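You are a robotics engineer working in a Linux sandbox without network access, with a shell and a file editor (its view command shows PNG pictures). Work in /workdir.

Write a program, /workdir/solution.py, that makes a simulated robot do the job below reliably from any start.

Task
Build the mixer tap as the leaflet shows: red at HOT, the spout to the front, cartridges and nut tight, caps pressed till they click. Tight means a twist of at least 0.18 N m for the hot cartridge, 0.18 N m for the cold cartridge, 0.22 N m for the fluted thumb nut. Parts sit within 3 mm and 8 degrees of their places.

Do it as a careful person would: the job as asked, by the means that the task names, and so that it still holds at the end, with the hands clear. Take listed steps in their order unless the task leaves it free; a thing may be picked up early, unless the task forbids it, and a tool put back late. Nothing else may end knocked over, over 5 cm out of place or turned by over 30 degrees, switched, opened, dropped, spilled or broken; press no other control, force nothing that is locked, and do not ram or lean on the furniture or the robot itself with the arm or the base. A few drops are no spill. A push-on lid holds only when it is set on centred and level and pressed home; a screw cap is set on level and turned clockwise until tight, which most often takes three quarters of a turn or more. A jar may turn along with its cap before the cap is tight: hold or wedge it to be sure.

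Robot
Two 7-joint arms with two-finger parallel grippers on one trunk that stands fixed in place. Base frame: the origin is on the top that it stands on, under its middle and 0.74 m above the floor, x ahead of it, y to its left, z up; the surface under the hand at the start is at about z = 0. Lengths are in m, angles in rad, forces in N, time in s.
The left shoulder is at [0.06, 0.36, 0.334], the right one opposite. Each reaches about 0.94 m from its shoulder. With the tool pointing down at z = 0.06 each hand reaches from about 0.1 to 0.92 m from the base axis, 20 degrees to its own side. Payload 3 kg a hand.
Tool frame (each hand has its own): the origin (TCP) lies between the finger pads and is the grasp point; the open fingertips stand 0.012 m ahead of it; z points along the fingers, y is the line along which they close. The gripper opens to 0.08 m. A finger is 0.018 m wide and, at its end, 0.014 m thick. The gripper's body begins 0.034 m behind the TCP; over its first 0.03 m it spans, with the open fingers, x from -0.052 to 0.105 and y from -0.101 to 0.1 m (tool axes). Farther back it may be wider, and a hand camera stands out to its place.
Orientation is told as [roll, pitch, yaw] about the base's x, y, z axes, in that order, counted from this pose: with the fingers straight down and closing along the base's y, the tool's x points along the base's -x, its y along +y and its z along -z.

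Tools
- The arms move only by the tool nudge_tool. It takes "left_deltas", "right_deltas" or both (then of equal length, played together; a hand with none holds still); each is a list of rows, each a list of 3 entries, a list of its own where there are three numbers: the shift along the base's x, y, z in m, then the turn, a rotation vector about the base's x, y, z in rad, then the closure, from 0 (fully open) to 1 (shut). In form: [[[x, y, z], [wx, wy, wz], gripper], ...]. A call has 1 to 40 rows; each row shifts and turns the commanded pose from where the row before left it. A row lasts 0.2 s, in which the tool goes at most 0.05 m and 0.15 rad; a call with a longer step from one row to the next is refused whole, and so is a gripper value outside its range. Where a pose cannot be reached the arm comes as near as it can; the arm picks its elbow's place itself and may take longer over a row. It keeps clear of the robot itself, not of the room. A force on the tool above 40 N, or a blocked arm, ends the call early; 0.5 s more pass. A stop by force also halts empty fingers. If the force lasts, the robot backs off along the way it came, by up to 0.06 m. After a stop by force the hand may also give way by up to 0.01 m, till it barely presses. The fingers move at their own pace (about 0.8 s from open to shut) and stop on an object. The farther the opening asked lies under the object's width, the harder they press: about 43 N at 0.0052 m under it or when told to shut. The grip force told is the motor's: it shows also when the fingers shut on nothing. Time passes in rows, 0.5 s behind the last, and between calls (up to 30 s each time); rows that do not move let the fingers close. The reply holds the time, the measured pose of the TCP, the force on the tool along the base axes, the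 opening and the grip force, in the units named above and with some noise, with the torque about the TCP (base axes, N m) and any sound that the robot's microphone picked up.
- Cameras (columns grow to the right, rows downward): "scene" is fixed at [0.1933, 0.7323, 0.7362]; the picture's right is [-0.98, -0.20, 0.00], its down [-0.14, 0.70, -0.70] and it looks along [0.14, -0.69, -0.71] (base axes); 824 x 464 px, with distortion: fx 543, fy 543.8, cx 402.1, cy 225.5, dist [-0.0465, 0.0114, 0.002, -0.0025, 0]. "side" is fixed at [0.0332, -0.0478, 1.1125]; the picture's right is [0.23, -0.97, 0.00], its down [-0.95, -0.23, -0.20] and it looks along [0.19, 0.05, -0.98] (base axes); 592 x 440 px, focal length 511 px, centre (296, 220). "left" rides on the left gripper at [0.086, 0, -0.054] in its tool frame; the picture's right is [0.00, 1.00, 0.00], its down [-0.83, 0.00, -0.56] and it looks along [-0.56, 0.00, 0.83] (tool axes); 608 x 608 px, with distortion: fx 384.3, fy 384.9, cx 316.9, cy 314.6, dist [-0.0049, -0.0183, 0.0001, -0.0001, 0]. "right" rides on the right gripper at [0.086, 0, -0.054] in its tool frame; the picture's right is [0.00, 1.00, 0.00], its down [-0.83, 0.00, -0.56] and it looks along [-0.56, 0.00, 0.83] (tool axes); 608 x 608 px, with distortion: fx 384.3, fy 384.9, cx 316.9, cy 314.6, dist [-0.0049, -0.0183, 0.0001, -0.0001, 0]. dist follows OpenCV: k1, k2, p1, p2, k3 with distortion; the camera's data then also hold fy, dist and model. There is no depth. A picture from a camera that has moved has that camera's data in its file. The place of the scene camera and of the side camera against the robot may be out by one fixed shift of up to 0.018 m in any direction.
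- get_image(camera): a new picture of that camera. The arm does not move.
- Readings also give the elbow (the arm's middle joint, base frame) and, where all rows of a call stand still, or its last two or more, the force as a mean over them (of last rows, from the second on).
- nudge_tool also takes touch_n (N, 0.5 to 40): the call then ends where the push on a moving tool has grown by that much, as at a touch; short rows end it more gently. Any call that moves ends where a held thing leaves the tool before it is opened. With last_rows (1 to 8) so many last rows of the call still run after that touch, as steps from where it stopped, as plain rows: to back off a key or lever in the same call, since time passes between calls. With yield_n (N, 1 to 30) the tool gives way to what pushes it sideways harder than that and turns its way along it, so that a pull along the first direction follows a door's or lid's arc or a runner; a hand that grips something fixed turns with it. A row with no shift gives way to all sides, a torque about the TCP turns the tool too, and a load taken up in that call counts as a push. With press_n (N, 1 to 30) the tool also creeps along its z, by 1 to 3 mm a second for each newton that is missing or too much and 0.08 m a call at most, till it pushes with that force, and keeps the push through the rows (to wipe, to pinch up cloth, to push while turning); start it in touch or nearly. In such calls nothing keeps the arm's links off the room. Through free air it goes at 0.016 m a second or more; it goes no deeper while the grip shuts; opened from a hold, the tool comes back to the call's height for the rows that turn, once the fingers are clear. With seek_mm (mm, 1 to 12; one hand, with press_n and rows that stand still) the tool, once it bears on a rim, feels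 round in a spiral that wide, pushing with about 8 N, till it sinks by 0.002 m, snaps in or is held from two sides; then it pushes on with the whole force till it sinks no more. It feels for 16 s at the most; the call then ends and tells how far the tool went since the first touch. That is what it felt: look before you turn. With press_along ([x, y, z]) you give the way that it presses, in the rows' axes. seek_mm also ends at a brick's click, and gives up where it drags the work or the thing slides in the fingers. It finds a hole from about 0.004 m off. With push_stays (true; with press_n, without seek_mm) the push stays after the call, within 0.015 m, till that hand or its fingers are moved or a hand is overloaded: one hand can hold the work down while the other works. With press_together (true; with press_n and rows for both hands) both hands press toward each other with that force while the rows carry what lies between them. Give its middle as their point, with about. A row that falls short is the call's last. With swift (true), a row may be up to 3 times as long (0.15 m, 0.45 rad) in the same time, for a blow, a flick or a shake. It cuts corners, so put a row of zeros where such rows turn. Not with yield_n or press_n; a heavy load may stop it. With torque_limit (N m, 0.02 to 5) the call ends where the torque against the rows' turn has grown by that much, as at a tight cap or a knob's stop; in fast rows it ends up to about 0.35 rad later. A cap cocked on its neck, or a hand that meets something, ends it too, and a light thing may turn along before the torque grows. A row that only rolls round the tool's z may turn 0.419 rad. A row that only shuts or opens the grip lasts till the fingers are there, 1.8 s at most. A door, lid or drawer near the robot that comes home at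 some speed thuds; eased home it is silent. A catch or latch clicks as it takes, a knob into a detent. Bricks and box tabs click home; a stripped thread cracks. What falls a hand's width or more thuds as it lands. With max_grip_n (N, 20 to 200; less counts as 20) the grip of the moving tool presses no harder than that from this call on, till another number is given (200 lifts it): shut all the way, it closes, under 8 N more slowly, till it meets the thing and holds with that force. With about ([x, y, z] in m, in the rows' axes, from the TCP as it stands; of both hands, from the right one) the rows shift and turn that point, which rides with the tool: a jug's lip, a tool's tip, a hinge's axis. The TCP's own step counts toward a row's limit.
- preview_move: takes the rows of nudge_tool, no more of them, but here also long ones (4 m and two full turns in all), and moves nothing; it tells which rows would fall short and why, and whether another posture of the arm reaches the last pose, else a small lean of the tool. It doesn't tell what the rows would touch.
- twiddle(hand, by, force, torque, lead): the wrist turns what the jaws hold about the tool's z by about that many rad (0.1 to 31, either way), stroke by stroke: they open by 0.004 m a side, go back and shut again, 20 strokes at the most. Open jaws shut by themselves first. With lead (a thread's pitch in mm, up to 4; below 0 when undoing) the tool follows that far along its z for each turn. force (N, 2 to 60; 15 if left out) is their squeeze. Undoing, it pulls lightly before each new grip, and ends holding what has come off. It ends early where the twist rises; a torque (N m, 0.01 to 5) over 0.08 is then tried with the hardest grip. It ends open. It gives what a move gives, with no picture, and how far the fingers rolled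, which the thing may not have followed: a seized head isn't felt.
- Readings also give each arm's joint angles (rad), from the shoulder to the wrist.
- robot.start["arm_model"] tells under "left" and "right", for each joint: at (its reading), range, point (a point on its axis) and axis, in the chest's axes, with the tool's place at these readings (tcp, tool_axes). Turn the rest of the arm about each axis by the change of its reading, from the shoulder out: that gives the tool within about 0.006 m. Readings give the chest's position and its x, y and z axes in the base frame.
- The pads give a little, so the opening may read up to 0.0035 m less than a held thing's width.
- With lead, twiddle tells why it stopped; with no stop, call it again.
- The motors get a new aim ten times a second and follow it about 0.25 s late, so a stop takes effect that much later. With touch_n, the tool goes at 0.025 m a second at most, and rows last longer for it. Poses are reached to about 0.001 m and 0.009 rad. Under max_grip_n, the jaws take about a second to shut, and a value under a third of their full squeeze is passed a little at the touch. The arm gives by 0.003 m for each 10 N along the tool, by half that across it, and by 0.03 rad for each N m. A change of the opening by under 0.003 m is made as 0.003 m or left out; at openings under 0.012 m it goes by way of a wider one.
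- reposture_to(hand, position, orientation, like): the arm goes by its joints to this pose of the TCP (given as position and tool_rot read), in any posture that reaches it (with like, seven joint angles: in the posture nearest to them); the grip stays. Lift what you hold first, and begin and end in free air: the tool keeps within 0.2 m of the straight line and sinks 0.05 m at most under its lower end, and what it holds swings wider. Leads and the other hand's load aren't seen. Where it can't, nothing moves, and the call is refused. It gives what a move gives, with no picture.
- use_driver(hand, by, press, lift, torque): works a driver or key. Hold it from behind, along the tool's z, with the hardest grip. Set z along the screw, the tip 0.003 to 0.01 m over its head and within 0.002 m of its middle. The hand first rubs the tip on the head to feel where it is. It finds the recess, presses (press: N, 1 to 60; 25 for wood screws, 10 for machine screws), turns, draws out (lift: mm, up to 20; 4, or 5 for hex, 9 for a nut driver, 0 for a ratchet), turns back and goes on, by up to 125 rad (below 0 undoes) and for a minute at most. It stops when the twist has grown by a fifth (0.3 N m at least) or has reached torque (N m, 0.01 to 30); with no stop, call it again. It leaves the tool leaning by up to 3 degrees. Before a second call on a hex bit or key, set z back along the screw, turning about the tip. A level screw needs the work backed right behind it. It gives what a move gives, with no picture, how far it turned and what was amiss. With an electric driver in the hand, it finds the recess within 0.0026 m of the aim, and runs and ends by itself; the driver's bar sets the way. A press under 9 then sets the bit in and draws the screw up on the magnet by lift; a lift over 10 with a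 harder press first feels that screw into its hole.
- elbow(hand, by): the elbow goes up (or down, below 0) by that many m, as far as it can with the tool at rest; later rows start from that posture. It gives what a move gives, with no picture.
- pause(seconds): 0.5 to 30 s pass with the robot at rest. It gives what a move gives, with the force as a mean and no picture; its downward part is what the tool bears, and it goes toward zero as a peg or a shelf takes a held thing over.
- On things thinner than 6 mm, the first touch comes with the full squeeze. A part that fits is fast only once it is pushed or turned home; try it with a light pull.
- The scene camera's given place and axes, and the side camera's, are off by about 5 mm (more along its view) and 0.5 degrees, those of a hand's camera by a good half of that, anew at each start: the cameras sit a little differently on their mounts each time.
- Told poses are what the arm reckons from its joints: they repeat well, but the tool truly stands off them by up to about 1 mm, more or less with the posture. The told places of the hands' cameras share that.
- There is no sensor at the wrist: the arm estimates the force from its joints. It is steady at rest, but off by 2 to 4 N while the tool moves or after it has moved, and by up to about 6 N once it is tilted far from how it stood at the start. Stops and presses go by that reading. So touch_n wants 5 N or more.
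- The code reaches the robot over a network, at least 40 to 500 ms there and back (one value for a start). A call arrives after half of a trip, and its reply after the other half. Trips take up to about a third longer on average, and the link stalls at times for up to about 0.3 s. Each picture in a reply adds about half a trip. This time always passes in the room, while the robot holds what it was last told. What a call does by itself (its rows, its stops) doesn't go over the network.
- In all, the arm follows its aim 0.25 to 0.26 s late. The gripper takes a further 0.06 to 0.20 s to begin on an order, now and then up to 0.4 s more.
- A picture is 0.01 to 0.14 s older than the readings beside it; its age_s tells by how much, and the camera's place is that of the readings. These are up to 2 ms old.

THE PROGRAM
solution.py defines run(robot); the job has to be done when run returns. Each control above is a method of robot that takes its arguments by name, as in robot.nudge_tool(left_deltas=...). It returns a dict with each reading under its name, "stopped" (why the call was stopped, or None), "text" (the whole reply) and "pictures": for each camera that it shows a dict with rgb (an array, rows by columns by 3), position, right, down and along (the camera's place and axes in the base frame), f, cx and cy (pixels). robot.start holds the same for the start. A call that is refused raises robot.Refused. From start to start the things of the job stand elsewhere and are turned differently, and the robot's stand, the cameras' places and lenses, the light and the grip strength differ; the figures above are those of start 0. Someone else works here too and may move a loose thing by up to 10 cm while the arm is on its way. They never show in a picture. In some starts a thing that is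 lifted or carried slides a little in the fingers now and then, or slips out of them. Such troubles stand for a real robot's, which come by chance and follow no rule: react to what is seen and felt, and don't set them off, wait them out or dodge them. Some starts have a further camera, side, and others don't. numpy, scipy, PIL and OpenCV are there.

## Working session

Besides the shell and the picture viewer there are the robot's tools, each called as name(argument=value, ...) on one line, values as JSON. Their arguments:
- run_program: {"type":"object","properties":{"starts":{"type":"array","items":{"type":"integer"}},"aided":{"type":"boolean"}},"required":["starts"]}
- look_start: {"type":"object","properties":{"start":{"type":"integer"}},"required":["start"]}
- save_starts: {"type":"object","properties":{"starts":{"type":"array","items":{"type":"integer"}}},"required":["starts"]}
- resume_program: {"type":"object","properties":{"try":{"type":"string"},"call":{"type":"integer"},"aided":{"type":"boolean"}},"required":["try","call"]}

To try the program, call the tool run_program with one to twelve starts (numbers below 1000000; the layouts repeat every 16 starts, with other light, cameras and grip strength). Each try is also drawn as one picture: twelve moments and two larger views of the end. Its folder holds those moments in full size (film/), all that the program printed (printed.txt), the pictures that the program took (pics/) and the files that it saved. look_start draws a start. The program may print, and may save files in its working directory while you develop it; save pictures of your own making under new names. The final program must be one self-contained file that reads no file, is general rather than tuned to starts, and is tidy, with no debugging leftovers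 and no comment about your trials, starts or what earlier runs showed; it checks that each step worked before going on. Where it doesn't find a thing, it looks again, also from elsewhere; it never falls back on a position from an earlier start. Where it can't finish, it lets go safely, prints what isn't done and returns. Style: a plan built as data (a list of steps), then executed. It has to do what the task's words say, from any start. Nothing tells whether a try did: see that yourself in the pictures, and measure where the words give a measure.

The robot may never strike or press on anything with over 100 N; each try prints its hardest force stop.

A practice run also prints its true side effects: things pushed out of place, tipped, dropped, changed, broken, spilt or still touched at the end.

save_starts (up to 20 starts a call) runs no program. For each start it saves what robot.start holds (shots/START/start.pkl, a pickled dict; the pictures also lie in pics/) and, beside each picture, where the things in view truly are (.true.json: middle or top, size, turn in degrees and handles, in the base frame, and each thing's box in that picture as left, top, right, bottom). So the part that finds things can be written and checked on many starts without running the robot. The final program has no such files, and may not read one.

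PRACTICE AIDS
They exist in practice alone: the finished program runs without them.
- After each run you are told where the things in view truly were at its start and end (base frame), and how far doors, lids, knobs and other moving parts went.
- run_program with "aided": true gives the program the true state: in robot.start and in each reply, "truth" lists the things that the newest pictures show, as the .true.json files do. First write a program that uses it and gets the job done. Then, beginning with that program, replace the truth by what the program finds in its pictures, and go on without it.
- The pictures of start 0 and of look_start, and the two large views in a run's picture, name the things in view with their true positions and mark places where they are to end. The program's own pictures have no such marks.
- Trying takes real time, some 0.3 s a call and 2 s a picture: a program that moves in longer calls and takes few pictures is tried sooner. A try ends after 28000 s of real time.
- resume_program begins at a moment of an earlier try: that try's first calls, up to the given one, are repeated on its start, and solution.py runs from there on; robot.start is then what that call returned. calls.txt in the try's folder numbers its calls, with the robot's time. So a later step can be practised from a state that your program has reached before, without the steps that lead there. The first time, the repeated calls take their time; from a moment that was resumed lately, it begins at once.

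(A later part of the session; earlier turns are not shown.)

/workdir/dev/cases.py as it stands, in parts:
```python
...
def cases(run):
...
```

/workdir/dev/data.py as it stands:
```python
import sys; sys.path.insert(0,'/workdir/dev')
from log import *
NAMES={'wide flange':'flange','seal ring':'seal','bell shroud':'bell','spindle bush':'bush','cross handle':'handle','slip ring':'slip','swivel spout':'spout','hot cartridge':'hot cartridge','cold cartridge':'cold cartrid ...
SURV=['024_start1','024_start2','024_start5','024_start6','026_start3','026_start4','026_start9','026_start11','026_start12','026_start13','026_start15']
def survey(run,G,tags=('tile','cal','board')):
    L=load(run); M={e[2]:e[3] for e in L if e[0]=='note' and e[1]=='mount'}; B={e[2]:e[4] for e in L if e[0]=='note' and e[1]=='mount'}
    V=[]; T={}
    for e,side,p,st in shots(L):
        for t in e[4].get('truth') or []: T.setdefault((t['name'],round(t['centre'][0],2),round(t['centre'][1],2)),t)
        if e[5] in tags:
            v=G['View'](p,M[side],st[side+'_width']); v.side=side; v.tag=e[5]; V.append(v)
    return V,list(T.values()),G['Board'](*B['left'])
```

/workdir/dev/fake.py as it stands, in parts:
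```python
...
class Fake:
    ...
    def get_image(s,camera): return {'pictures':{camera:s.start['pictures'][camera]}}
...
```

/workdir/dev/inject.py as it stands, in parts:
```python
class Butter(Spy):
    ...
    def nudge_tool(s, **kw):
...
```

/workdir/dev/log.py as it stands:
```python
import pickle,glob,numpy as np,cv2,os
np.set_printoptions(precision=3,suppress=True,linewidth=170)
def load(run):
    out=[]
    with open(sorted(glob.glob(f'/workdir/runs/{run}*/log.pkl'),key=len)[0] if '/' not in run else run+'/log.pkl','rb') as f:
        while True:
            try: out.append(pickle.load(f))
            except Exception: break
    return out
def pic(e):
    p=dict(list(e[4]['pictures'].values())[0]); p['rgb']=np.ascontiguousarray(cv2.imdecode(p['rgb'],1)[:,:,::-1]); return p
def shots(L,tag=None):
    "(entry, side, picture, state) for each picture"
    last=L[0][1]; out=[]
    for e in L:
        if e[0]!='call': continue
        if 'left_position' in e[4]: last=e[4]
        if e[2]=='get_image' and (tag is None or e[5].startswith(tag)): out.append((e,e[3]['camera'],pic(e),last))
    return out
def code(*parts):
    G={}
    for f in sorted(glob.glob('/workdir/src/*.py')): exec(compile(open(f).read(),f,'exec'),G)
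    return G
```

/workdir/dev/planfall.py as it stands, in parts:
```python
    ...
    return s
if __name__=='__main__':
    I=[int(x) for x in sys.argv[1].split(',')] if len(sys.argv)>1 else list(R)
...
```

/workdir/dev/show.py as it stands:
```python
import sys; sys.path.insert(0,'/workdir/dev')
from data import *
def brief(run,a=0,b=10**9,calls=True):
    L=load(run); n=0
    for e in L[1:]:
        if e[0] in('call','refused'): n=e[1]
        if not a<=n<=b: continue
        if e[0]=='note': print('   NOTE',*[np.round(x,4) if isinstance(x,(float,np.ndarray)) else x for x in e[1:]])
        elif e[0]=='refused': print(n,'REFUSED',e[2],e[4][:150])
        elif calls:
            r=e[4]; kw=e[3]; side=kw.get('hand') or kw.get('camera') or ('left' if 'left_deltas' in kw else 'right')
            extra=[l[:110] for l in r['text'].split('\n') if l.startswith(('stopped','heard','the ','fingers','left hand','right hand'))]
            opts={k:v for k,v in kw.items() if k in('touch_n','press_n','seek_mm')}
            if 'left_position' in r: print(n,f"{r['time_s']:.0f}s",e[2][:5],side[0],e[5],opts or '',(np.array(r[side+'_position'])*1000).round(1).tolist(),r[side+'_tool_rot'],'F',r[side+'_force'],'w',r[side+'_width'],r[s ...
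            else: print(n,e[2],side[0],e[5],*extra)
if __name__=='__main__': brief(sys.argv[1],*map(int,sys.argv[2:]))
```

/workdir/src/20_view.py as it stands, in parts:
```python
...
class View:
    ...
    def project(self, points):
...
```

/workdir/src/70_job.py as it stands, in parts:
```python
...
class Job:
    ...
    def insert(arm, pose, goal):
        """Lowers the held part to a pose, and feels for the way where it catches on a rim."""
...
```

```bash
cd /workdir; grep -n "grip" tmp/src030/*.py | cut -c1-210; for r in 031_start4 031_start7 032_start5 032_start9; do python dev/show.py $r 0 2000 | grep -E "(pre|carry) seal" | grep nudge | sed -n 3,5p | cut -c1-200; done; python - <<'E'
import sys; sys.path.insert(0,'/workdir/dev')
from log import *
for run in ['031_start4','031_start7','031_start10','031_start3','032_start0']:
    L=load(run)
    for e in L:
        if e[0]=='call' and e[2]=='nudge_tool' and 'seal' in e[5] and e[5].startswith(('carry','pre')):
            k=[k for k in e[3] if k.endswith('deltas')][0]; s=k[:-7]
            if e[3][k][0][2]>0.55: print(run,e[1],e[5],len(e[3][k]),round(e[3][k][0][2],3),round(e[3][k][-1][2],3),e[3].get('max_grip_n'),e[4][s+'_width'],e[4][s+'_grip_force'],e[4]['stopped'])
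E
```

```text
tmp/src030/30_parts.py:20:    grip: float = 200   # the hardest that it may be gripped, in N
tmp/src030/30_parts.py:58:         racked=24, grip=20),
tmp/src030/50_arm.py:110:        if self.hold and (self.read('grip_force') < 8 or self.read('width') < 0.6 * self.hold.kind.width * MM):
tmp/src030/50_arm.py:143:    def set_opening(self, opening, grip=200):
tmp/src030/50_arm.py:146:            self.nudge([self.row()], max_grip_n=grip)
tmp/src030/70_job.py:126:        arm.set_opening(0.0, kind.grip)
tmp/src030/70_job.py:127:        if not hold.fits(arm.read('width')) or arm.read('grip_force') < 8:
tmp/src030/75_steps.py:50:    grip: float     # the height of the grasp point over the part's foot
tmp/src030/75_steps.py:69:        way = job.stand_over(lambda arm: point(arm.board.seat(self.seat), part.foot[2] + self.grip * MM),
tmp/src030/80_plan.py:10:        Tighten(seat, grip=27, home=41, pitch=1.5, torque=0.32))),
tmp/src030/80_plan.py:24:    Tighten('middle', grip=15.5, home=82, pitch=1.25, torque=0.38),
161 251s nudge r pre seal  [297.4, 246.6, 36.4] [0.002, 0.0, 0.419] F [-0.6, 0.6, 1.6] w 0.0284 17.8
163 254s nudge r carry seal  [357.6, 188.8, 42.0] [-0.003, 0.0, 0.859] F [-0.6, 0.2, -0.7] w 0.0363 0.0
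164 255s nudge r carry seal  [357.2, 189.5, 160.2] [0.005, 0.002, 0.855] F [0.1, -0.6, -2.2] w 0.0363 0.1
94 162s nudge r pre seal  [331.3, 317.0, 36.6] [-0.002, -0.002, 1.883] F [-0.1, 0.1, -0.3] w 0.029 18.4
96 164s nudge r carry seal  [353.9, 267.4, 87.0] [-0.002, -0.002, 1.763] F [-3.1, 3.0, 1.0] w 0.0372 0.1
97 166s nudge r carry seal  [353.9, 267.8, 160.1] [-0.002, 0.0, 1.765] F [-0.5, 0.6, -3.2] w 0.0372 0.1
135 326s nudge l pre seal  [177.1, 513.2, 38.9] [0.0, 0.649, 0.942] F [1.7, 0.9, 0.3] w 0.0286 17.1
137 333s nudge l carry seal  [371.4, 299.7, 72.3] [-0.003, 0.646, 0.965] F [1.5, -1.8, 1.8] w 0.0365 0.1
138 335s nudge l carry seal  [371.6, 299.8, 72.1] [-0.004, 0.648, 0.963] F [0.9, -1.6, 1.5] w 0.0 22.2
149 343s nudge l pre seal  [252.8, 405.7, 38.8] [-0.004, 0.651, 0.576] F [0.2, -2.5, 0.8] w 0.0284 19.7
151 348s nudge l carry seal  [373.3, 282.6, 43.0] [-0.002, 0.649, -0.302] F [0.3, -1.2, 1.0] w 0.0364 0.0
152 350s nudge l carry seal  [373.1, 282.8, 42.9] [-0.002, 0.649, -0.3] F [0.2, -1.1, 0.9] w 0.0 19.5
031_start4 161 pre seal 1 1.0 1.0 20 0.0284 17.8 None
031_start4 163 carry seal 7 1.0 0.545 None 0.0363 0.0 None
031_start4 210 pre seal 1 1.0 1.0 20 0.029 16.4 None
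031_start4 212 carry seal 11 1.0 0.537 None 0.037 0.1 None
031_start7 94 pre seal 1 1.0 1.0 20 0.029 18.4 None
031_start7 96 carry seal 7 1.0 0.537 None 0.0372 0.1 None
031_start7 651 pre seal 1 1.0 1.0 20 0.029 17.5 None
031_start7 653 carry seal 13 1.0 0.537 None 0.0365 0.1 None
031_start10 187 pre seal 1 1.0 1.0 20 0.0285 16.4 None
031_start10 189 carry seal 6 1.0 0.544 None 0.0365 0.1 None
031_start10 361 pre seal 1 1.0 1.0 20 0.0291 16.0 None
031_start10 363 carry seal 34 1.0 1.0 None 0.0291 16.1 None
031_start10 415 pre seal 1 1.0 1.0 20 0.0138 15.6 None
031_start3 167 pre seal 1 1.0 1.0 20 0.0284 17.8 None
031_start3 169 carry seal 9 1.0 0.545 None 0.0362 0.1 None
032_start0 153 pre seal 1 1.0 1.0 20 0.0285 21.4 None
032_start0 155 carry seal 17 1.0 0.544 None 0.0363 0.1 None
032_start0 156 carry seal 1 1.0 1.0 None 0.0 32.1 None
032_start0 157 carry seal 6 1.0 1.0 None 0.0 31.7 None
032_start0 178 pre seal 1 1.0 1.0 20 0.0135 20.3 None
032_start0 194 pre seal 1 1.0 1.0 20 0.0135 19.8 None
032_start0 210 pre seal 1 1.0 1.0 20 0.0135 19.9 None
032_start0 226 pre seal 1 1.0 1.0 20 0.0135 20.0 None
032_start0 242 pre seal 1 1.0 1.0 20 0.0135 19.2 None
032_start0 258 pre seal 1 1.0 1.0 20 0.0135 19.3 None
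032_start0 274 pre seal 1 1.0 1.0 20 0.0 14.7 stopped in row 1 (right hand): the force on the tool passed its limit at 59 N (the readings are from after the stop); the commanded pose is now the measured one
```

```bash
cd /workdir; ls runs | tail -40 | tr '\n' ' '; python - <<'E'
import sys; sys.path.insert(0,'/workdir/dev')
from log import *
import glob
for run in sorted(glob.glob('/workdir/runs/030*'))+['/workdir/runs/031_start10']:
    L=load(run); out=[]
    for e in L:
        if e[0]=='call' and e[2]=='nudge_tool' and 'seal' in e[5] and e[5].startswith(('carry','pre','insert')):
            k=[k for k in e[3] if k.endswith('deltas')][0]; s=k[:-7]
            if e[3][k][0][2]>0.55: out.append((e[1],e[5][:3],round(e[3][k][-1][2],2),e[3].get('max_grip_n'),e[4][s+'_width'],e[4][s+'_grip_force']))
    print(run[-12:],out[:7])
E
grep -n "grip" runs/030_start0/solution.py | cut -c1-200
```

```text
026_start15 026_start3 026_start4 026_start9 027_start0 027_start3 027_start4 028_start0 028_start3 028_start4 029_start0 029_start1 029_start2 029_start5 029_start6 029_start7 029_start8 029_start9 030_start0 030_start10 030_start11 030_start12 030_start13 030_start14 030_start15 030_start2 030_start5 030_start9 031_start1 031_start10 031_start14 031_start3 031_start4 031_start6 031_start7 031_start8 032_start0 032_start3 032_start5 032_start9 s/030_start0 [(90, 'pre', 0.65, None, 0.0294, 5.4), (92, 'car', 0.65, None, 0.0294, 4.9), (93, 'ins', 0.65, None, 0.0294, 5.0), (106, 'pre', 0.65, None, 0.0291, 15.4), (108, 'car', 0.65, None, 0.0294, 8.8), (109, 'ins', 0.65, None, 0.0294, 9.1)]
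/030_start10 [(86, 'pre', 0.65, None, 0.0291, 2.0), (88, 'car', 0.65, None, 0.0291, 1.8), (89, 'ins', 0.65, None, 0.0291, 1.6), (103, 'pre', 0.65, None, 0.0294, 3.8), (105, 'car', 0.65, None, 0.0294, 4.8), (106, 'ins', 0.65, None, 0.0294, 4.3)]
/030_start11 [(113, 'pre', 0.65, None, 0.0289, 2.2), (115, 'car', 0.65, None, 0.0289, 1.7), (116, 'ins', 0.65, None, 0.0289, 1.4), (130, 'pre', 0.65, None, 0.0297, 4.0), (132, 'car', 0.65, None, 0.0297, 4.3), (133, 'ins', 0.65, None, 0.0297, 4.0)]
/030_start12 [(104, 'pre', 0.65, None, 0.0289, 2.3), (106, 'car', 0.65, None, 0.0289, 2.8), (107, 'ins', 0.65, None, 0.0289, 2.4), (121, 'pre', 0.65, None, 0.0289, 1.5), (123, 'car', 0.65, None, 0.0289, 1.1), (124, 'car', 0.65, None, 0.0289, 1.7), (125, 'ins', 0.65, None, 0.0289, 1.9)]
/030_start13 [(85, 'pre', 0.65, None, 0.029, 2.6), (87, 'car', 0.65, None, 0.0281, 0.1), (88, 'car', 0.65, None, 0.0281, 0.0), (100, 'pre', 0.65, None, 0.0283, 0.1), (115, 'pre', 0.65, None, 0.0283, 0.5), (130, 'pre', 0.65, None, 0.0281, 0.5), (144, 'pre', 0.65, None, 0.0285, 1.2)]
/030_start14 [(87, 'pre', 0.65, None, 0.0282, 23.2), (89, 'car', 0.65, None, 0.0282, 23.6), (90, 'ins', 0.65, None, 0.0282, 23.4), (103, 'pre', 0.65, None, 0.0288, 1.6), (105, 'car', 0.65, None, 0.0288, 1.2), (106, 'car', 0.65, None, 0.0288, 1.7), (107, 'ins', 0.65, None, 0.0288, 0.9)]
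/030_start15 [(86, 'pre', 0.65, None, 0.0288, 2.0), (88, 'car', 0.65, None, 0.0288, 2.4), (89, 'ins', 0.65, None, 0.0288, 2.7), (103, 'pre', 0.65, None, 0.0288, 1.8), (105, 'car', 0.65, None, 0.0288, 1.8), (106, 'car', 0.65, None, 0.0288, 2.1), (107, 'ins', 0.65, None, 0.0288, 1.6)]
s/030_start2 []
s/030_start5 [(86, 'pre', 0.65, None, 0.0281, 26.2), (88, 'car', 0.65, None, 0.0281, 26.0), (89, 'ins', 0.65, None, 0.0281, 26.2), (102, 'pre', 0.65, None, 0.0297, 4.6), (104, 'car', 0.65, None, 0.0297, 4.1), (105, 'ins', 0.65, None, 0.0297, 4.5)]
s/030_start9 [(86, 'pre', 0.65, None, 0.0298, 2.9), (88, 'car', 0.65, None, 0.0298, 2.3), (89, 'ins', 0.65, None, 0.0298, 1.7), (102, 'pre', 0.65, None, 0.0298, 3.6), (104, 'car', 0.65, None, 0.0298, 2.9), (105, 'ins', 0.65, None, 0.0298, 3.1)]
/031_start10 [(187, 'pre', 1.0, 20, 0.0285, 16.4), (189, 'car', 0.54, None, 0.0365, 0.1), (361, 'pre', 1.0, 20, 0.0291, 16.0), (363, 'car', 1.0, None, 0.0291, 16.1), (364, 'ins', 1.0, None, 0.0291, 16.2), (415, 'pre', 1.0, 20, 0.0138, 15.6)]
1455:        if not hold.fits(arm.read('width')) or arm.read('grip_force') < 1.5:
1671:    grip: float     # the height of the grasp point over the part's foot
1690:        way = job.stand_over(lambda arm: point(arm.board.seat(self.seat), part.foot[2] + self.grip * MM),
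1806:        Tighten(seat, grip=27, home=41, pitch=1.5, torque=0.32))),
1820:    Tighten('middle', grip=15.5, home=82, pitch=1.25, torque=0.38),
```

```bash
cd /workdir; sed -n 176,182p runs/032_start0/calls.txt | cut -c1-200; cat > solution.py <<'E'
import numpy as np, cv2
def run(robot):
    ims=[]
    def go(rows,**k):
        r=robot.nudge_tool(right_deltas=rows,**k); print(r['right_position'],r['right_width'],r['right_grip_force'],r['right_force'],r['stopped']); return r
    def pic():
        ims.append(cv2.resize(robot.get_image(camera='right')['pictures']['right']['rgb'][150:450,167:467,::-1],(400,400)))
    z=[0,0,0]
    pic()
    for w in (0.030,0.026,0.022):
        go([[z,z,1-w/0.08]],max_grip_n=20); pic()
    go([[z,z,1.0]],max_grip_n=20); pic()
    go([[[0,0,0.01],z,1.0]]*3); pic()
    go([[[0,0,-0.01],z,1.0]]*3)
    go([[z,z,0.4]]); pic()
    go([[z,z,1-0.026/0.08]],max_grip_n=20)
    go([[[0,0,0.01],z,1-0.026/0.08]]*3); pic()
    cv2.imwrite('m.png',np.vstack([np.hstack(ims[:4]),np.hstack(ims[4:8])]))
E
```

```text
176 377.9 s nudge_tool
177 380.1 s nudge_tool
178 383.1 s nudge_tool
179 384.4 s nudge_tool
180 385.6 s nudge_tool
181 386.9 s nudge_tool
182 390.8 s reposture_to
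```

resume_program(try="032_start0", call=177)

```text
start 0: the program ran to its end; ended at 396 s after 17 calls; force stops 0; side effects: mx seal0 is still touched; picture: runs/033_start0/film.png
truly, at the start (base frame, m): wide flange middle [0.416, 0.374, 0.005], turned -162.0 degrees; seal ring middle [0.239, 0.346, 0.027], turned -62.0 degrees; bell shroud middle [0.419, 0.202, 0.022], turned -146.0 degrees; spindle bush middle [0.091, 0.0, 0.006], turned 59.0 degrees; cross handle middle [0.122, 0.138, 0.007], turned 32.0 degrees; slip ring middle [0.289, 0.251, 0.027], turned -62.0 degrees; wide flange middle [0.325, -0.433, 0.005], turned 21.0 degrees; seal ring middle [0.17, -0.241, 0.027], turned -76.0 degrees; bell shroud middle [0.27, -0.125, 0.022], turned -177.0 degrees; spindle bush middle [0.291, -0.217, 0.006], turned -59.0 degrees; cross handle middle [0.456, 0.099, 0.007], turned -169.0 degrees; slip ring middle [0.196, -0.346, 0.027], turned -76.0 degrees; swivel spout middle [0.258, 0.068, 0.023], turned -168.0 degrees; hot cartridge middle [0.264, 0.299, 0.034], turned -62.0 degrees; index cap middle [0.46, 0.308, 0.006], turned -88.0 degrees; cold cartridge middle [0.183, -0.293, 0.034], turned -76.0 degrees
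truly, at the end (base frame, m): wide flange middle [0.369, 0.048, 0.029], turned -137.0 degrees; seal ring middle [0.25, 0.199, 0.032], turned -53.0 degrees; bell shroud middle [0.419, 0.202, 0.022], turned -146.0 degrees; spindle bush middle [0.091, 0.0, 0.006], turned 59.0 degrees; cross handle middle [0.122, 0.138, 0.007], turned 32.0 degrees; slip ring middle [0.289, 0.251, 0.027], turned -62.0 degrees; wide flange middle [0.369, -0.108, 0.029], turned 51.0 degrees; seal ring middle [0.17, -0.241, 0.027], turned -76.0 degrees; bell shroud middle [0.27, -0.125, 0.022], turned -177.0 degrees; spindle bush middle [0.291, -0.217, 0.006], turned -59.0 degrees; cross handle middle [0.456, 0.099, 0.007], turned -169.0 degrees; slip ring middle [0.196, -0.346, 0.027], turned -76.0 degrees; swivel spout middle [0.258, 0.068, 0.023], turned -168.0 degrees; hot cartridge middle [0.264, 0.299, 0.034], turned -62.0 degrees; index cap middle [0.46, 0.308, 0.006], turned -88.0 degrees; cold cartridge middle [0.183, -0.293, 0.034], turned -76.0 degrees
[0.2491, 0.1988, 0.0135] 0.0303 0.0 [-2.0, 0.5, -1.5] None
[0.2492, 0.1988, 0.0135] 0.0249 0.6 [-2.0, 0.4, -1.1] None
[0.2492, 0.1988, 0.0135] 0.0213 1.8 [-2.0, 0.3, -1.3] None
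[0.2491, 0.1988, 0.0134] 0.0141 20.4 [-2.0, 0.3, -1.6] None
[0.2495, 0.1988, 0.0438] 0.0135 19.2 [-0.7, 1.5, -2.0] None
[0.2492, 0.1993, 0.0136] 0.0135 19.7 [-2.4, 0.1, -0.3] None
[0.2492, 0.1991, 0.0133] 0.0477 0.1 [-2.4, 0.0, -0.3] None
[0.2492, 0.1991, 0.0133] 0.0243 0.8 [-2.6, 0.0, -0.4] None
[0.2491, 0.1988, 0.0431] 0.0243 0.3 [-3.3, 0.8, -1.8] None
```

View /workdir/runs/033_start0/m.png

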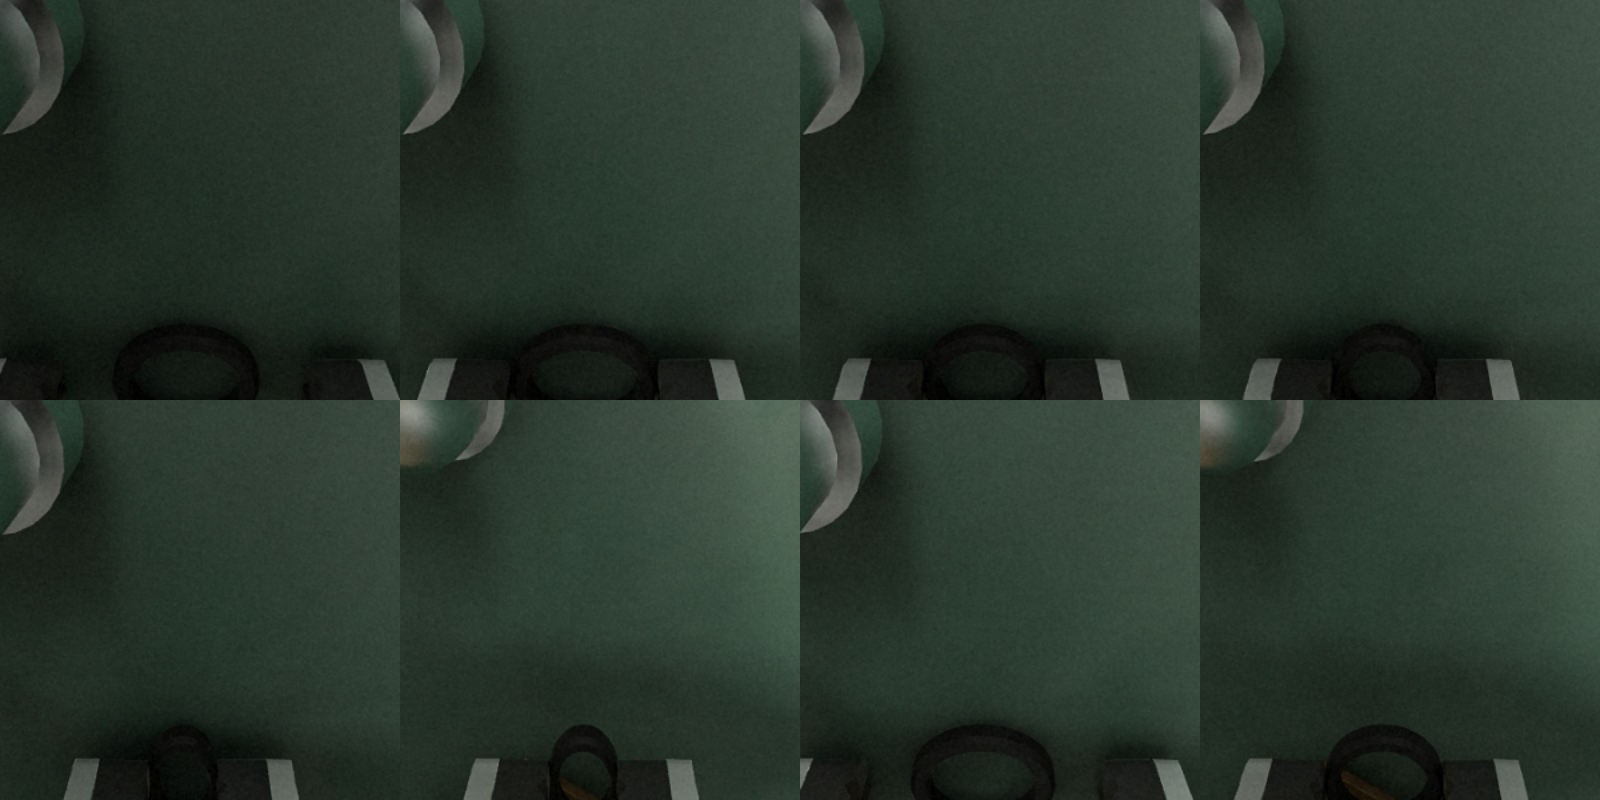

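```bash
cd /workdir; cat > dev/notes.py <<'E'
import sys; sys.path.insert(0,'/workdir/dev')
from log import *
from data import NAMES
def notes(run,a=0,b=10**9):
    L=load(run); n=0; T=[]; r=lambda v:(np.array(v)*1e3).round().astype(int).tolist()
    def truth(name,at):
        c=[t for t in T if NAMES.get(t['name'],'').split()[-1:]==name.split()[-1:]]
        if not c: return ''
        t=min(c,key=lambda t:np.linalg.norm(np.subtract(t['centre'],at)[:2])); return f"| true {r(t['centre'])} t{t['tilt']}"
    for e in L[1:]:
        if e[0] in('call','refused'): n=e[1]
        if e[0]=='call' and e[4].get('truth'): T=e[4]['truth']
        if not a<=n<=b: continue
        if e[0]=='call' and e[4].get('stopped') and 'passed its limit' in e[4]['stopped']: print(n,'FORCE',e[5],e[4]['stopped'][50:90])
        if e[0]!='note': continue
        k=e[1]
        if k=='sift': print(n,f'sift {e[2]} {e[3]:.2f}>{e[4]:.2f} {r(e[5])} t{e[6]:.0f}',truth(e[2],e[5]))
        elif k=='plan': print(n,f"plan {e[2]} {e[3]} {r(e[4]['at'])} yaw {e[4]['yaw']:.1f} lean {e[4]['lean']}",'ASIDE' if e[7] else '')
        elif k=='pre' and (e[8]<0.6 or np.linalg.norm(e[3]-e[5])>0.003): print(n,f'pre {e[2]} {r(e[3])} {r(e[5])} face {e[8]:.2f}',truth(e[2],e[5]))
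        elif k=='in' : print(n,f'in {e[2]} {e[3]*1e3:.1f}/{e[4]*1e3:.1f}')
        elif k=='trouble': print(n,'TROUBLE',e[3])
        elif k in('drop','felt','high','aside'): print(n,*e[1:])
if __name__=='__main__': notes(sys.argv[1],*map(int,sys.argv[2:]))
E
python dev/notes.py 032_start3 | cut -c1-130 | head -120
```

```text
45 plan flange right [184, 187, 15] yaw 0.0 lean 0.2 
55 drop flange 11 15
56 TROUBLE the flange slipped out of the right hand
70 sift flange 0.90>0.90 [298, 164, 21] t127 | true [296, 164, 18] t142
70 plan flange left [307, 160, 32] yaw -0.4 lean 0.5 ASIDE
77 TROUBLE the hand met something on its way down to the flange
91 sift flange 0.89>0.94 [296, 164, 18] t142 | true [296, 164, 18] t142
91 plan flange left [302, 162, 29] yaw -0.4 lean 0.2 ASIDE
99 TROUBLE the jaws did not close on the flange as they should
113 sift flange 0.68>0.83 [299, 180, 23] t51 | true [296, 180, 18] t144
113 plan flange right [306, 179, 26] yaw 3.0 lean 0.0 ASIDE
124 in flange 5.4/3.5
140 sift flange 1.15>1.16 [359, -296, 5] t180 | true [359, -296, 5] t180
140 plan flange right [360, -295, 16] yaw 0.5 lean 0.35 ASIDE
149 TROUBLE the flange slipped out of the right hand
162 sift flange 1.15>1.16 [360, -297, 6] t179 | true [360, -297, 5] t180
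162 plan flange right [361, -297, 15] yaw 0.1 lean 0.2 ASIDE
172 in flange 1.2/0.0
188 sift flange 1.16>1.16 [358, -300, 5] t179 | true [358, -300, 5] t180
188 plan flange left [358, -300, 14] yaw 2.9 lean 0.0 ASIDE
196 high flange
207 in flange 5.0/5.3
224 sift flange 1.15>1.16 [350, -284, 6] t179 | true [350, -284, 5] t180
224 plan flange left [350, -284, 13] yaw 0.2 lean 0.0 ASIDE
235 in flange 3.9/3.5
252 sift flange 1.16>1.17 [344, -272, 6] t179 | true [358, -266, 25] t115
252 plan flange right [343, -272, 15] yaw 0.3 lean 0.2 ASIDE
262 in flange 0.1/0.0
278 sift flange 1.16>1.17 [353, -311, 5] t178 | true [353, -311, 5] t180
278 plan flange right [354, -311, 16] yaw 0.0 lean 0.35 ASIDE
288 in flange -0.2/0.0
304 sift flange 1.16>1.18 [358, -300, 6] t180 | true [358, -300, 5] t180
304 plan flange left [358, -300, 15] yaw 5.3 lean 0.0 ASIDE
315 in flange 0.8/0.0
332 sift flange 1.16>1.17 [338, -286, 5] t180 | true [360, -266, 25] t115
332 TROUBLE no hand can bring the flange to its place
333 plan flange right [340, -285, 16] yaw 0.4 lean 0.35 ASIDE
343 in flange -1.0/0.0
359 sift flange 1.15>1.18 [355, -298, 5] t180 | true [355, -298, 5] t180
359 plan flange left [355, -298, 14] yaw -1.8 lean 0.0 ASIDE
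370 in flange 4.4/5.3
387 sift flange 1.18>1.17 [349, -286, 6] t180 | true [349, -286, 5] t180
387 plan flange left [349, -286, 13] yaw 6.0 lean 0.0 ASIDE
398 in flange 3.8/3.5
415 sift flange 1.16>1.17 [336, -286, 5] t179 | true [336, -286, 5] t180
415 plan flange right [339, -285, 16] yaw 0.2 lean 0.35 ASIDE
425 in flange -1.0/0.0
441 sift flange 1.16>1.16 [356, -300, 5] t179 | true [356, -300, 5] t180
441 plan flange right [354, -301, 15] yaw 3.2 lean -0.2 ASIDE
448 high flange
457 in flange 3.7/1.8
473 sift flange 1.18>1.17 [335, -303, 6] t178 | true [335, -303, 5] t180
473 plan flange left [335, -303, 14] yaw 3.2 lean 0.0 ASIDE
484 in flange 1.3/1.8
501 sift flange 1.15>1.16 [346, -279, 5] t179 | true [347, -279, 5] t180
501 TROUBLE no hand can bring the flange to its place
502 plan flange right [344, -279, 15] yaw 0.2 lean 0.2 ASIDE
512 in flange 0.3/0.0
528 sift flange 1.15>1.18 [351, -303, 5] t179 | true [359, -294, 23] t126
528 plan flange right [353, -303, 16] yaw -0.2 lean 0.35 ASIDE
538 in flange -0.3/0.0
554 sift flange 1.15>1.19 [357, -300, 5] t180 | true [357, -300, 5] t180
554 plan flange right [354, -299, 15] yaw 2.8 lean -0.2 ASIDE
562 TROUBLE the jaws did not close on the flange as they should
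576 sift flange 1.22>1.17 [295, -315, 7] t172 | true [357, -300, 5] t180
576 plan flange right [295, -313, 16] yaw 1.6 lean 0.95 ASIDE
586 in flange 0.1/0.0
602 sift flange 0.51>0.28 [150, -153, 34] t65 | true [359, -286, 26] t90
610 sift flange 0.44>0.35 [148, -168, 25] t115 | true [359, -286, 26] t90
616 sift flange 0.44>0.40 [165, -153, 26] t65 | true [359, -286, 26] t90
640 sift flange 0.31>0.49 [621, -16, 25] t59 | true [496, -331, 5] t0
647 sift flange 0.30>0.54 [271, 210, 28] t57 | true [359, -286, 26] t90
654 sift flange 0.28>0.37 [343, -42, 24] t24 | true [359, -286, 26] t90
677 sift flange 0.30>0.43 [410, 130, 31] t62 | true [359, -286, 26] t90
683 sift flange 0.28>0.54 [271, 210, 27] t119 | true [359, -286, 26] t90
689 sift flange 0.28>0.41 [276, 291, 45] t124 | true [359, -286, 26] t90
689 plan flange right [267, 212, 35] yaw 2.8 lean -0.2 ASIDE
702 in flange 2.4/0.0
718 sift flange 0.66>0.61 [324, -212, 23] t125 | true [496, -331, 5] t0
724 sift flange 0.65>0.67 [330, -238, 23] t88 | true [496, -331, 5] t0
730 sift flange 0.54>0.57 [327, -287, 27] t93 | true [496, -331, 5] t0
754 sift flange 0.46>0.64 [324, -212, 25] t121 | true [496, -331, 5] t0
760 sift flange 0.43>0.63 [323, -213, 24] t124 | true [496, -331, 5] t0
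784 sift flange 0.43>0.62 [324, -213, 24] t124 | true [496, -331, 5] t0
790 sift flange 0.40>0.59 [327, -286, 26] t86 | true [496, -331, 5] t0
796 sift flange 0.39>0.67 [330, -237, 23] t87 | true [496, -331, 5] t0
796 plan flange right [334, -239, 24] yaw -0.2 lean 1.05 ASIDE
803 TROUBLE the hand met something on its way down to the flange
```

View /workdir/runs/032_start3/film.png

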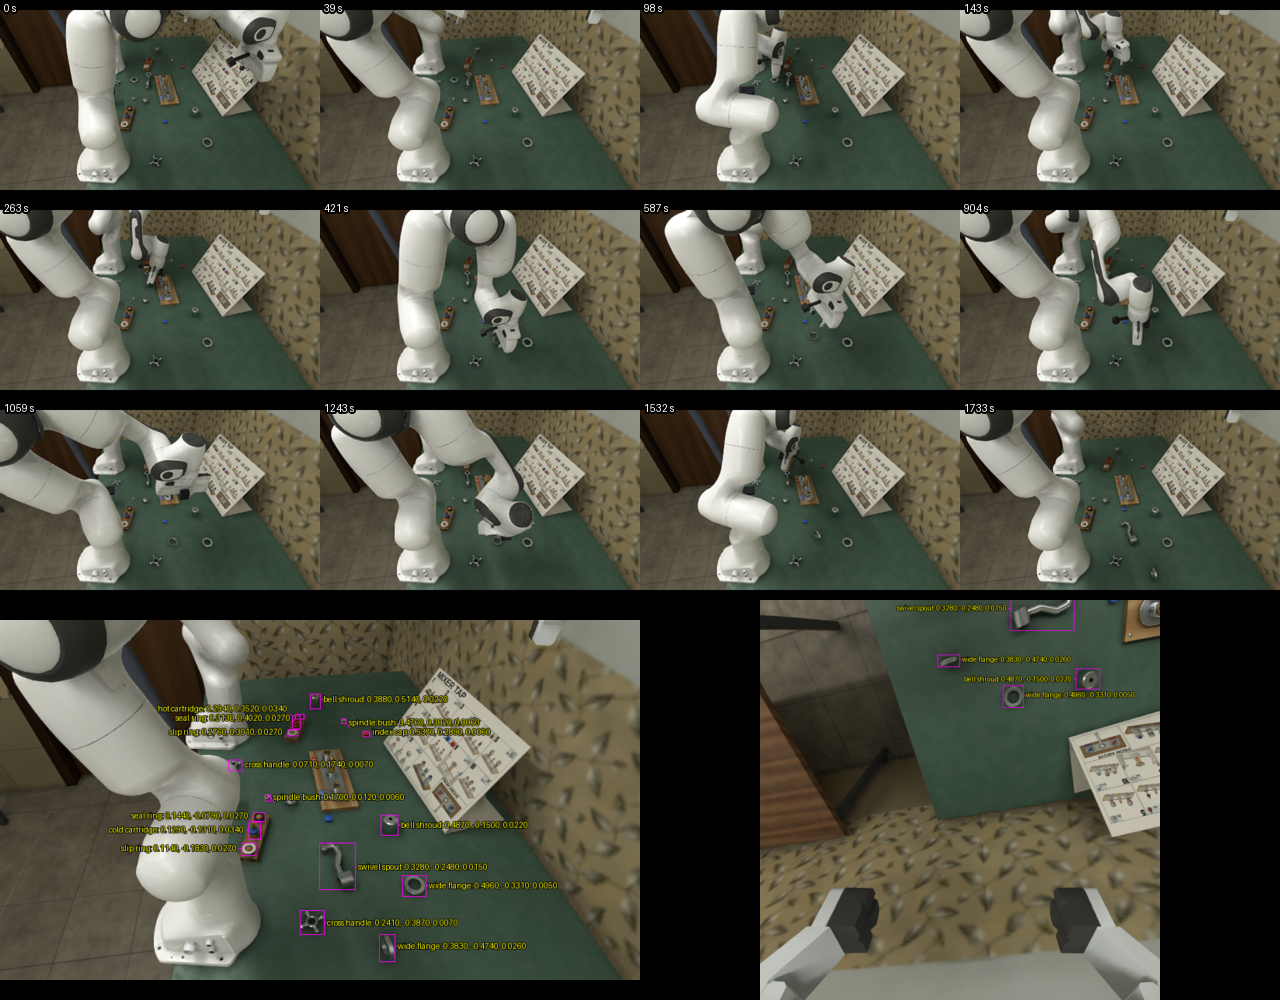

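```bash
cd /workdir; python - <<'E'
import pickle,collections
C=pickle.load(open('/workdir/tmp/cases.pkl','rb')); D=collections.defaultdict(list)
for f in C:
    D[f['kind'].split()[-1]].append(f['truth']['tilt'] if f['truth'] else -1)
for k,v in D.items(): print(k,sorted(v))
E
for r in 0 5 9; do python dev/notes.py 032_start$r 0 140| cut -c1-130; echo; done
```

```text
bush [-1, 0, 0, 0, 0, 88, 90, 90, 90, 90, 90, 90, 180]
flange [-1, 0, 0, 0, 0, 0, 0, 0, 0, 0, 16, 180]
handle [-1, -1, 0, 0, 0, 0, 0, 0, 0, 0, 0, 0, 0, 0, 26]
bell [-1, -1, 0, 0, 0, 0, 0, 0, 26, 90, 90, 90, 90]
nut [-1, -1, -1, -1, -1, -1, -1, -1]
ring [-1, -1, 0, 0, 0, 0, 0, 0, 27, 29, 146, 158, 180, 180, 180]
cap [-1, -1, -1, -1, -1, -1, -1, -1, 0, 0, 0, 0, 0, 90, 90]
seal [-1, -1, 0, 0, 0, 0, 0, 0, 8, 17, 34, 52, 180, 180]
cartridge [-1, -1, -1, 0, 0, 0, 0, 0, 90, 90, 93, 93, 108, 111]
spout [0, 13, 13, 79, 90, 90, 99]
48 plan flange left [417, 372, 14] yaw -2.4 lean 0 
59 drop flange 2 28
60 TROUBLE the flange slipped out of the left hand
73 sift flange 1.28>1.16 [412, 358, 5] t0 | true [411, 358, 5] t0
73 plan flange left [412, 358, 14] yaw -6.1 lean 0 
82 TROUBLE the jaws did not close on the flange as they should
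88 plan flange left [467, 385, 14] yaw -1.6 lean 0 
98 in flange 24.2/24.0
103 plan flange right [324, -431, 15] yaw -0.3 lean 0.2 
114 drop flange 10 24
115 TROUBLE the flange slipped out of the right hand
128 sift flange 1.23>1.27 [345, -285, 4] t0 | true [345, -286, 5] t0
128 plan flange left [345, -285, 14] yaw -2.2 lean 0 
140 in flange 24.7/24.0

44 plan flange right [516, 112, 14] yaw -5.8 lean 0 
54 drop flange 2 16
55 TROUBLE the flange slipped out of the right hand
69 sift flange 1.21>1.10 [503, 123, 5] t0 | true [503, 123, 5] t0
69 plan flange left [503, 123, 14] yaw -8.5 lean 0 
80 in flange 24.4/24.0
85 plan flange left [171, 203, 17] yaw -1.3 lean 0.65 
95 drop flange 7 22
96 TROUBLE the flange slipped out of the left hand
109 sift flange 1.23>1.26 [225, 129, 3] t0 | true [225, 129, 5] t0
109 plan flange right [225, 129, 14] yaw -3.9 lean 0 
121 in flange 24.0/24.0
126 plan seal left [177, 513, 39] yaw 0.9 lean 0.65 
137 drop seal 21 28
138 TROUBLE the seal slipped out of the left hand

45 plan flange right [380, 300, 14] yaw -3.9 lean 0 
55 drop flange 1 13
56 TROUBLE the flange slipped out of the right hand
70 sift flange 1.25>1.13 [380, 299, 5] t0 | true [380, 299, 5] t0
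70 plan flange left [380, 299, 14] yaw -2.3 lean 0 
81 in flange 24.2/24.0
86 plan flange left [159, 123, 16] yaw -0.8 lean 0.35 
91 pre flange [159, 123, 0] [159, 116, 0] face 0.00 | true [199, 196, 5] t0
91 TROUBLE the flange is not where it was
97 plan flange right [198, 196, 15] yaw 0.0 lean 0.2 
108 drop flange 2 35
109 TROUBLE the flange slipped out of the right hand
123 sift flange 1.22>1.31 [205, 183, 3] t0 | true [204, 183, 5] t0
123 plan flange right [205, 183, 14] yaw -3.3 lean 0 
135 in flange 24.1/24.0
140 plan seal left [254, 405, 39] yaw 0.6 lean 0.65 
```

```bash
cd /workdir; cat > dev/crop.py <<'E'
import sys; sys.path.insert(0,'/workdir/dev')
from log import *
def crops(run,a,b,at,half=70,size=280,cols=5):
    G=code(); L=load(run); out=[]
    for e,side,p,st in shots(L):
        if a<=e[1]<=b:
            v=G['View'](p,np.zeros(6),0.05); u=v.project(np.array(at,float))
            if not(0<u[0]<608 and 0<u[1]<608): continue
            im=cv2.resize(cv2.getRectSubPix(p['rgb'],(2*half,2*half),tuple(map(float,u))),(size,size),interpolation=cv2.INTER_CUBIC)[:,:,::-1].copy()
            cv2.putText(im,str(e[1]),(3,15),0,0.5,(0,255,255)); out.append(im)
    out+=[out[0]*0]*(-len(out)%cols)
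    cv2.imwrite('/workdir/tmp/a.png',np.vstack([np.hstack(out[i:i+cols]) for i in range(0,len(out),cols)]))
if __name__=='__main__': crops(sys.argv[1],int(sys.argv[2]),int(sys.argv[3]),[float(x)/1e3 for x in sys.argv[4].split(',')],*map(int,sys.argv[5:]))
E
python dev/crop.py 032_start3 586 625 359,-286,26 50 260
```

```text
(no output)
```

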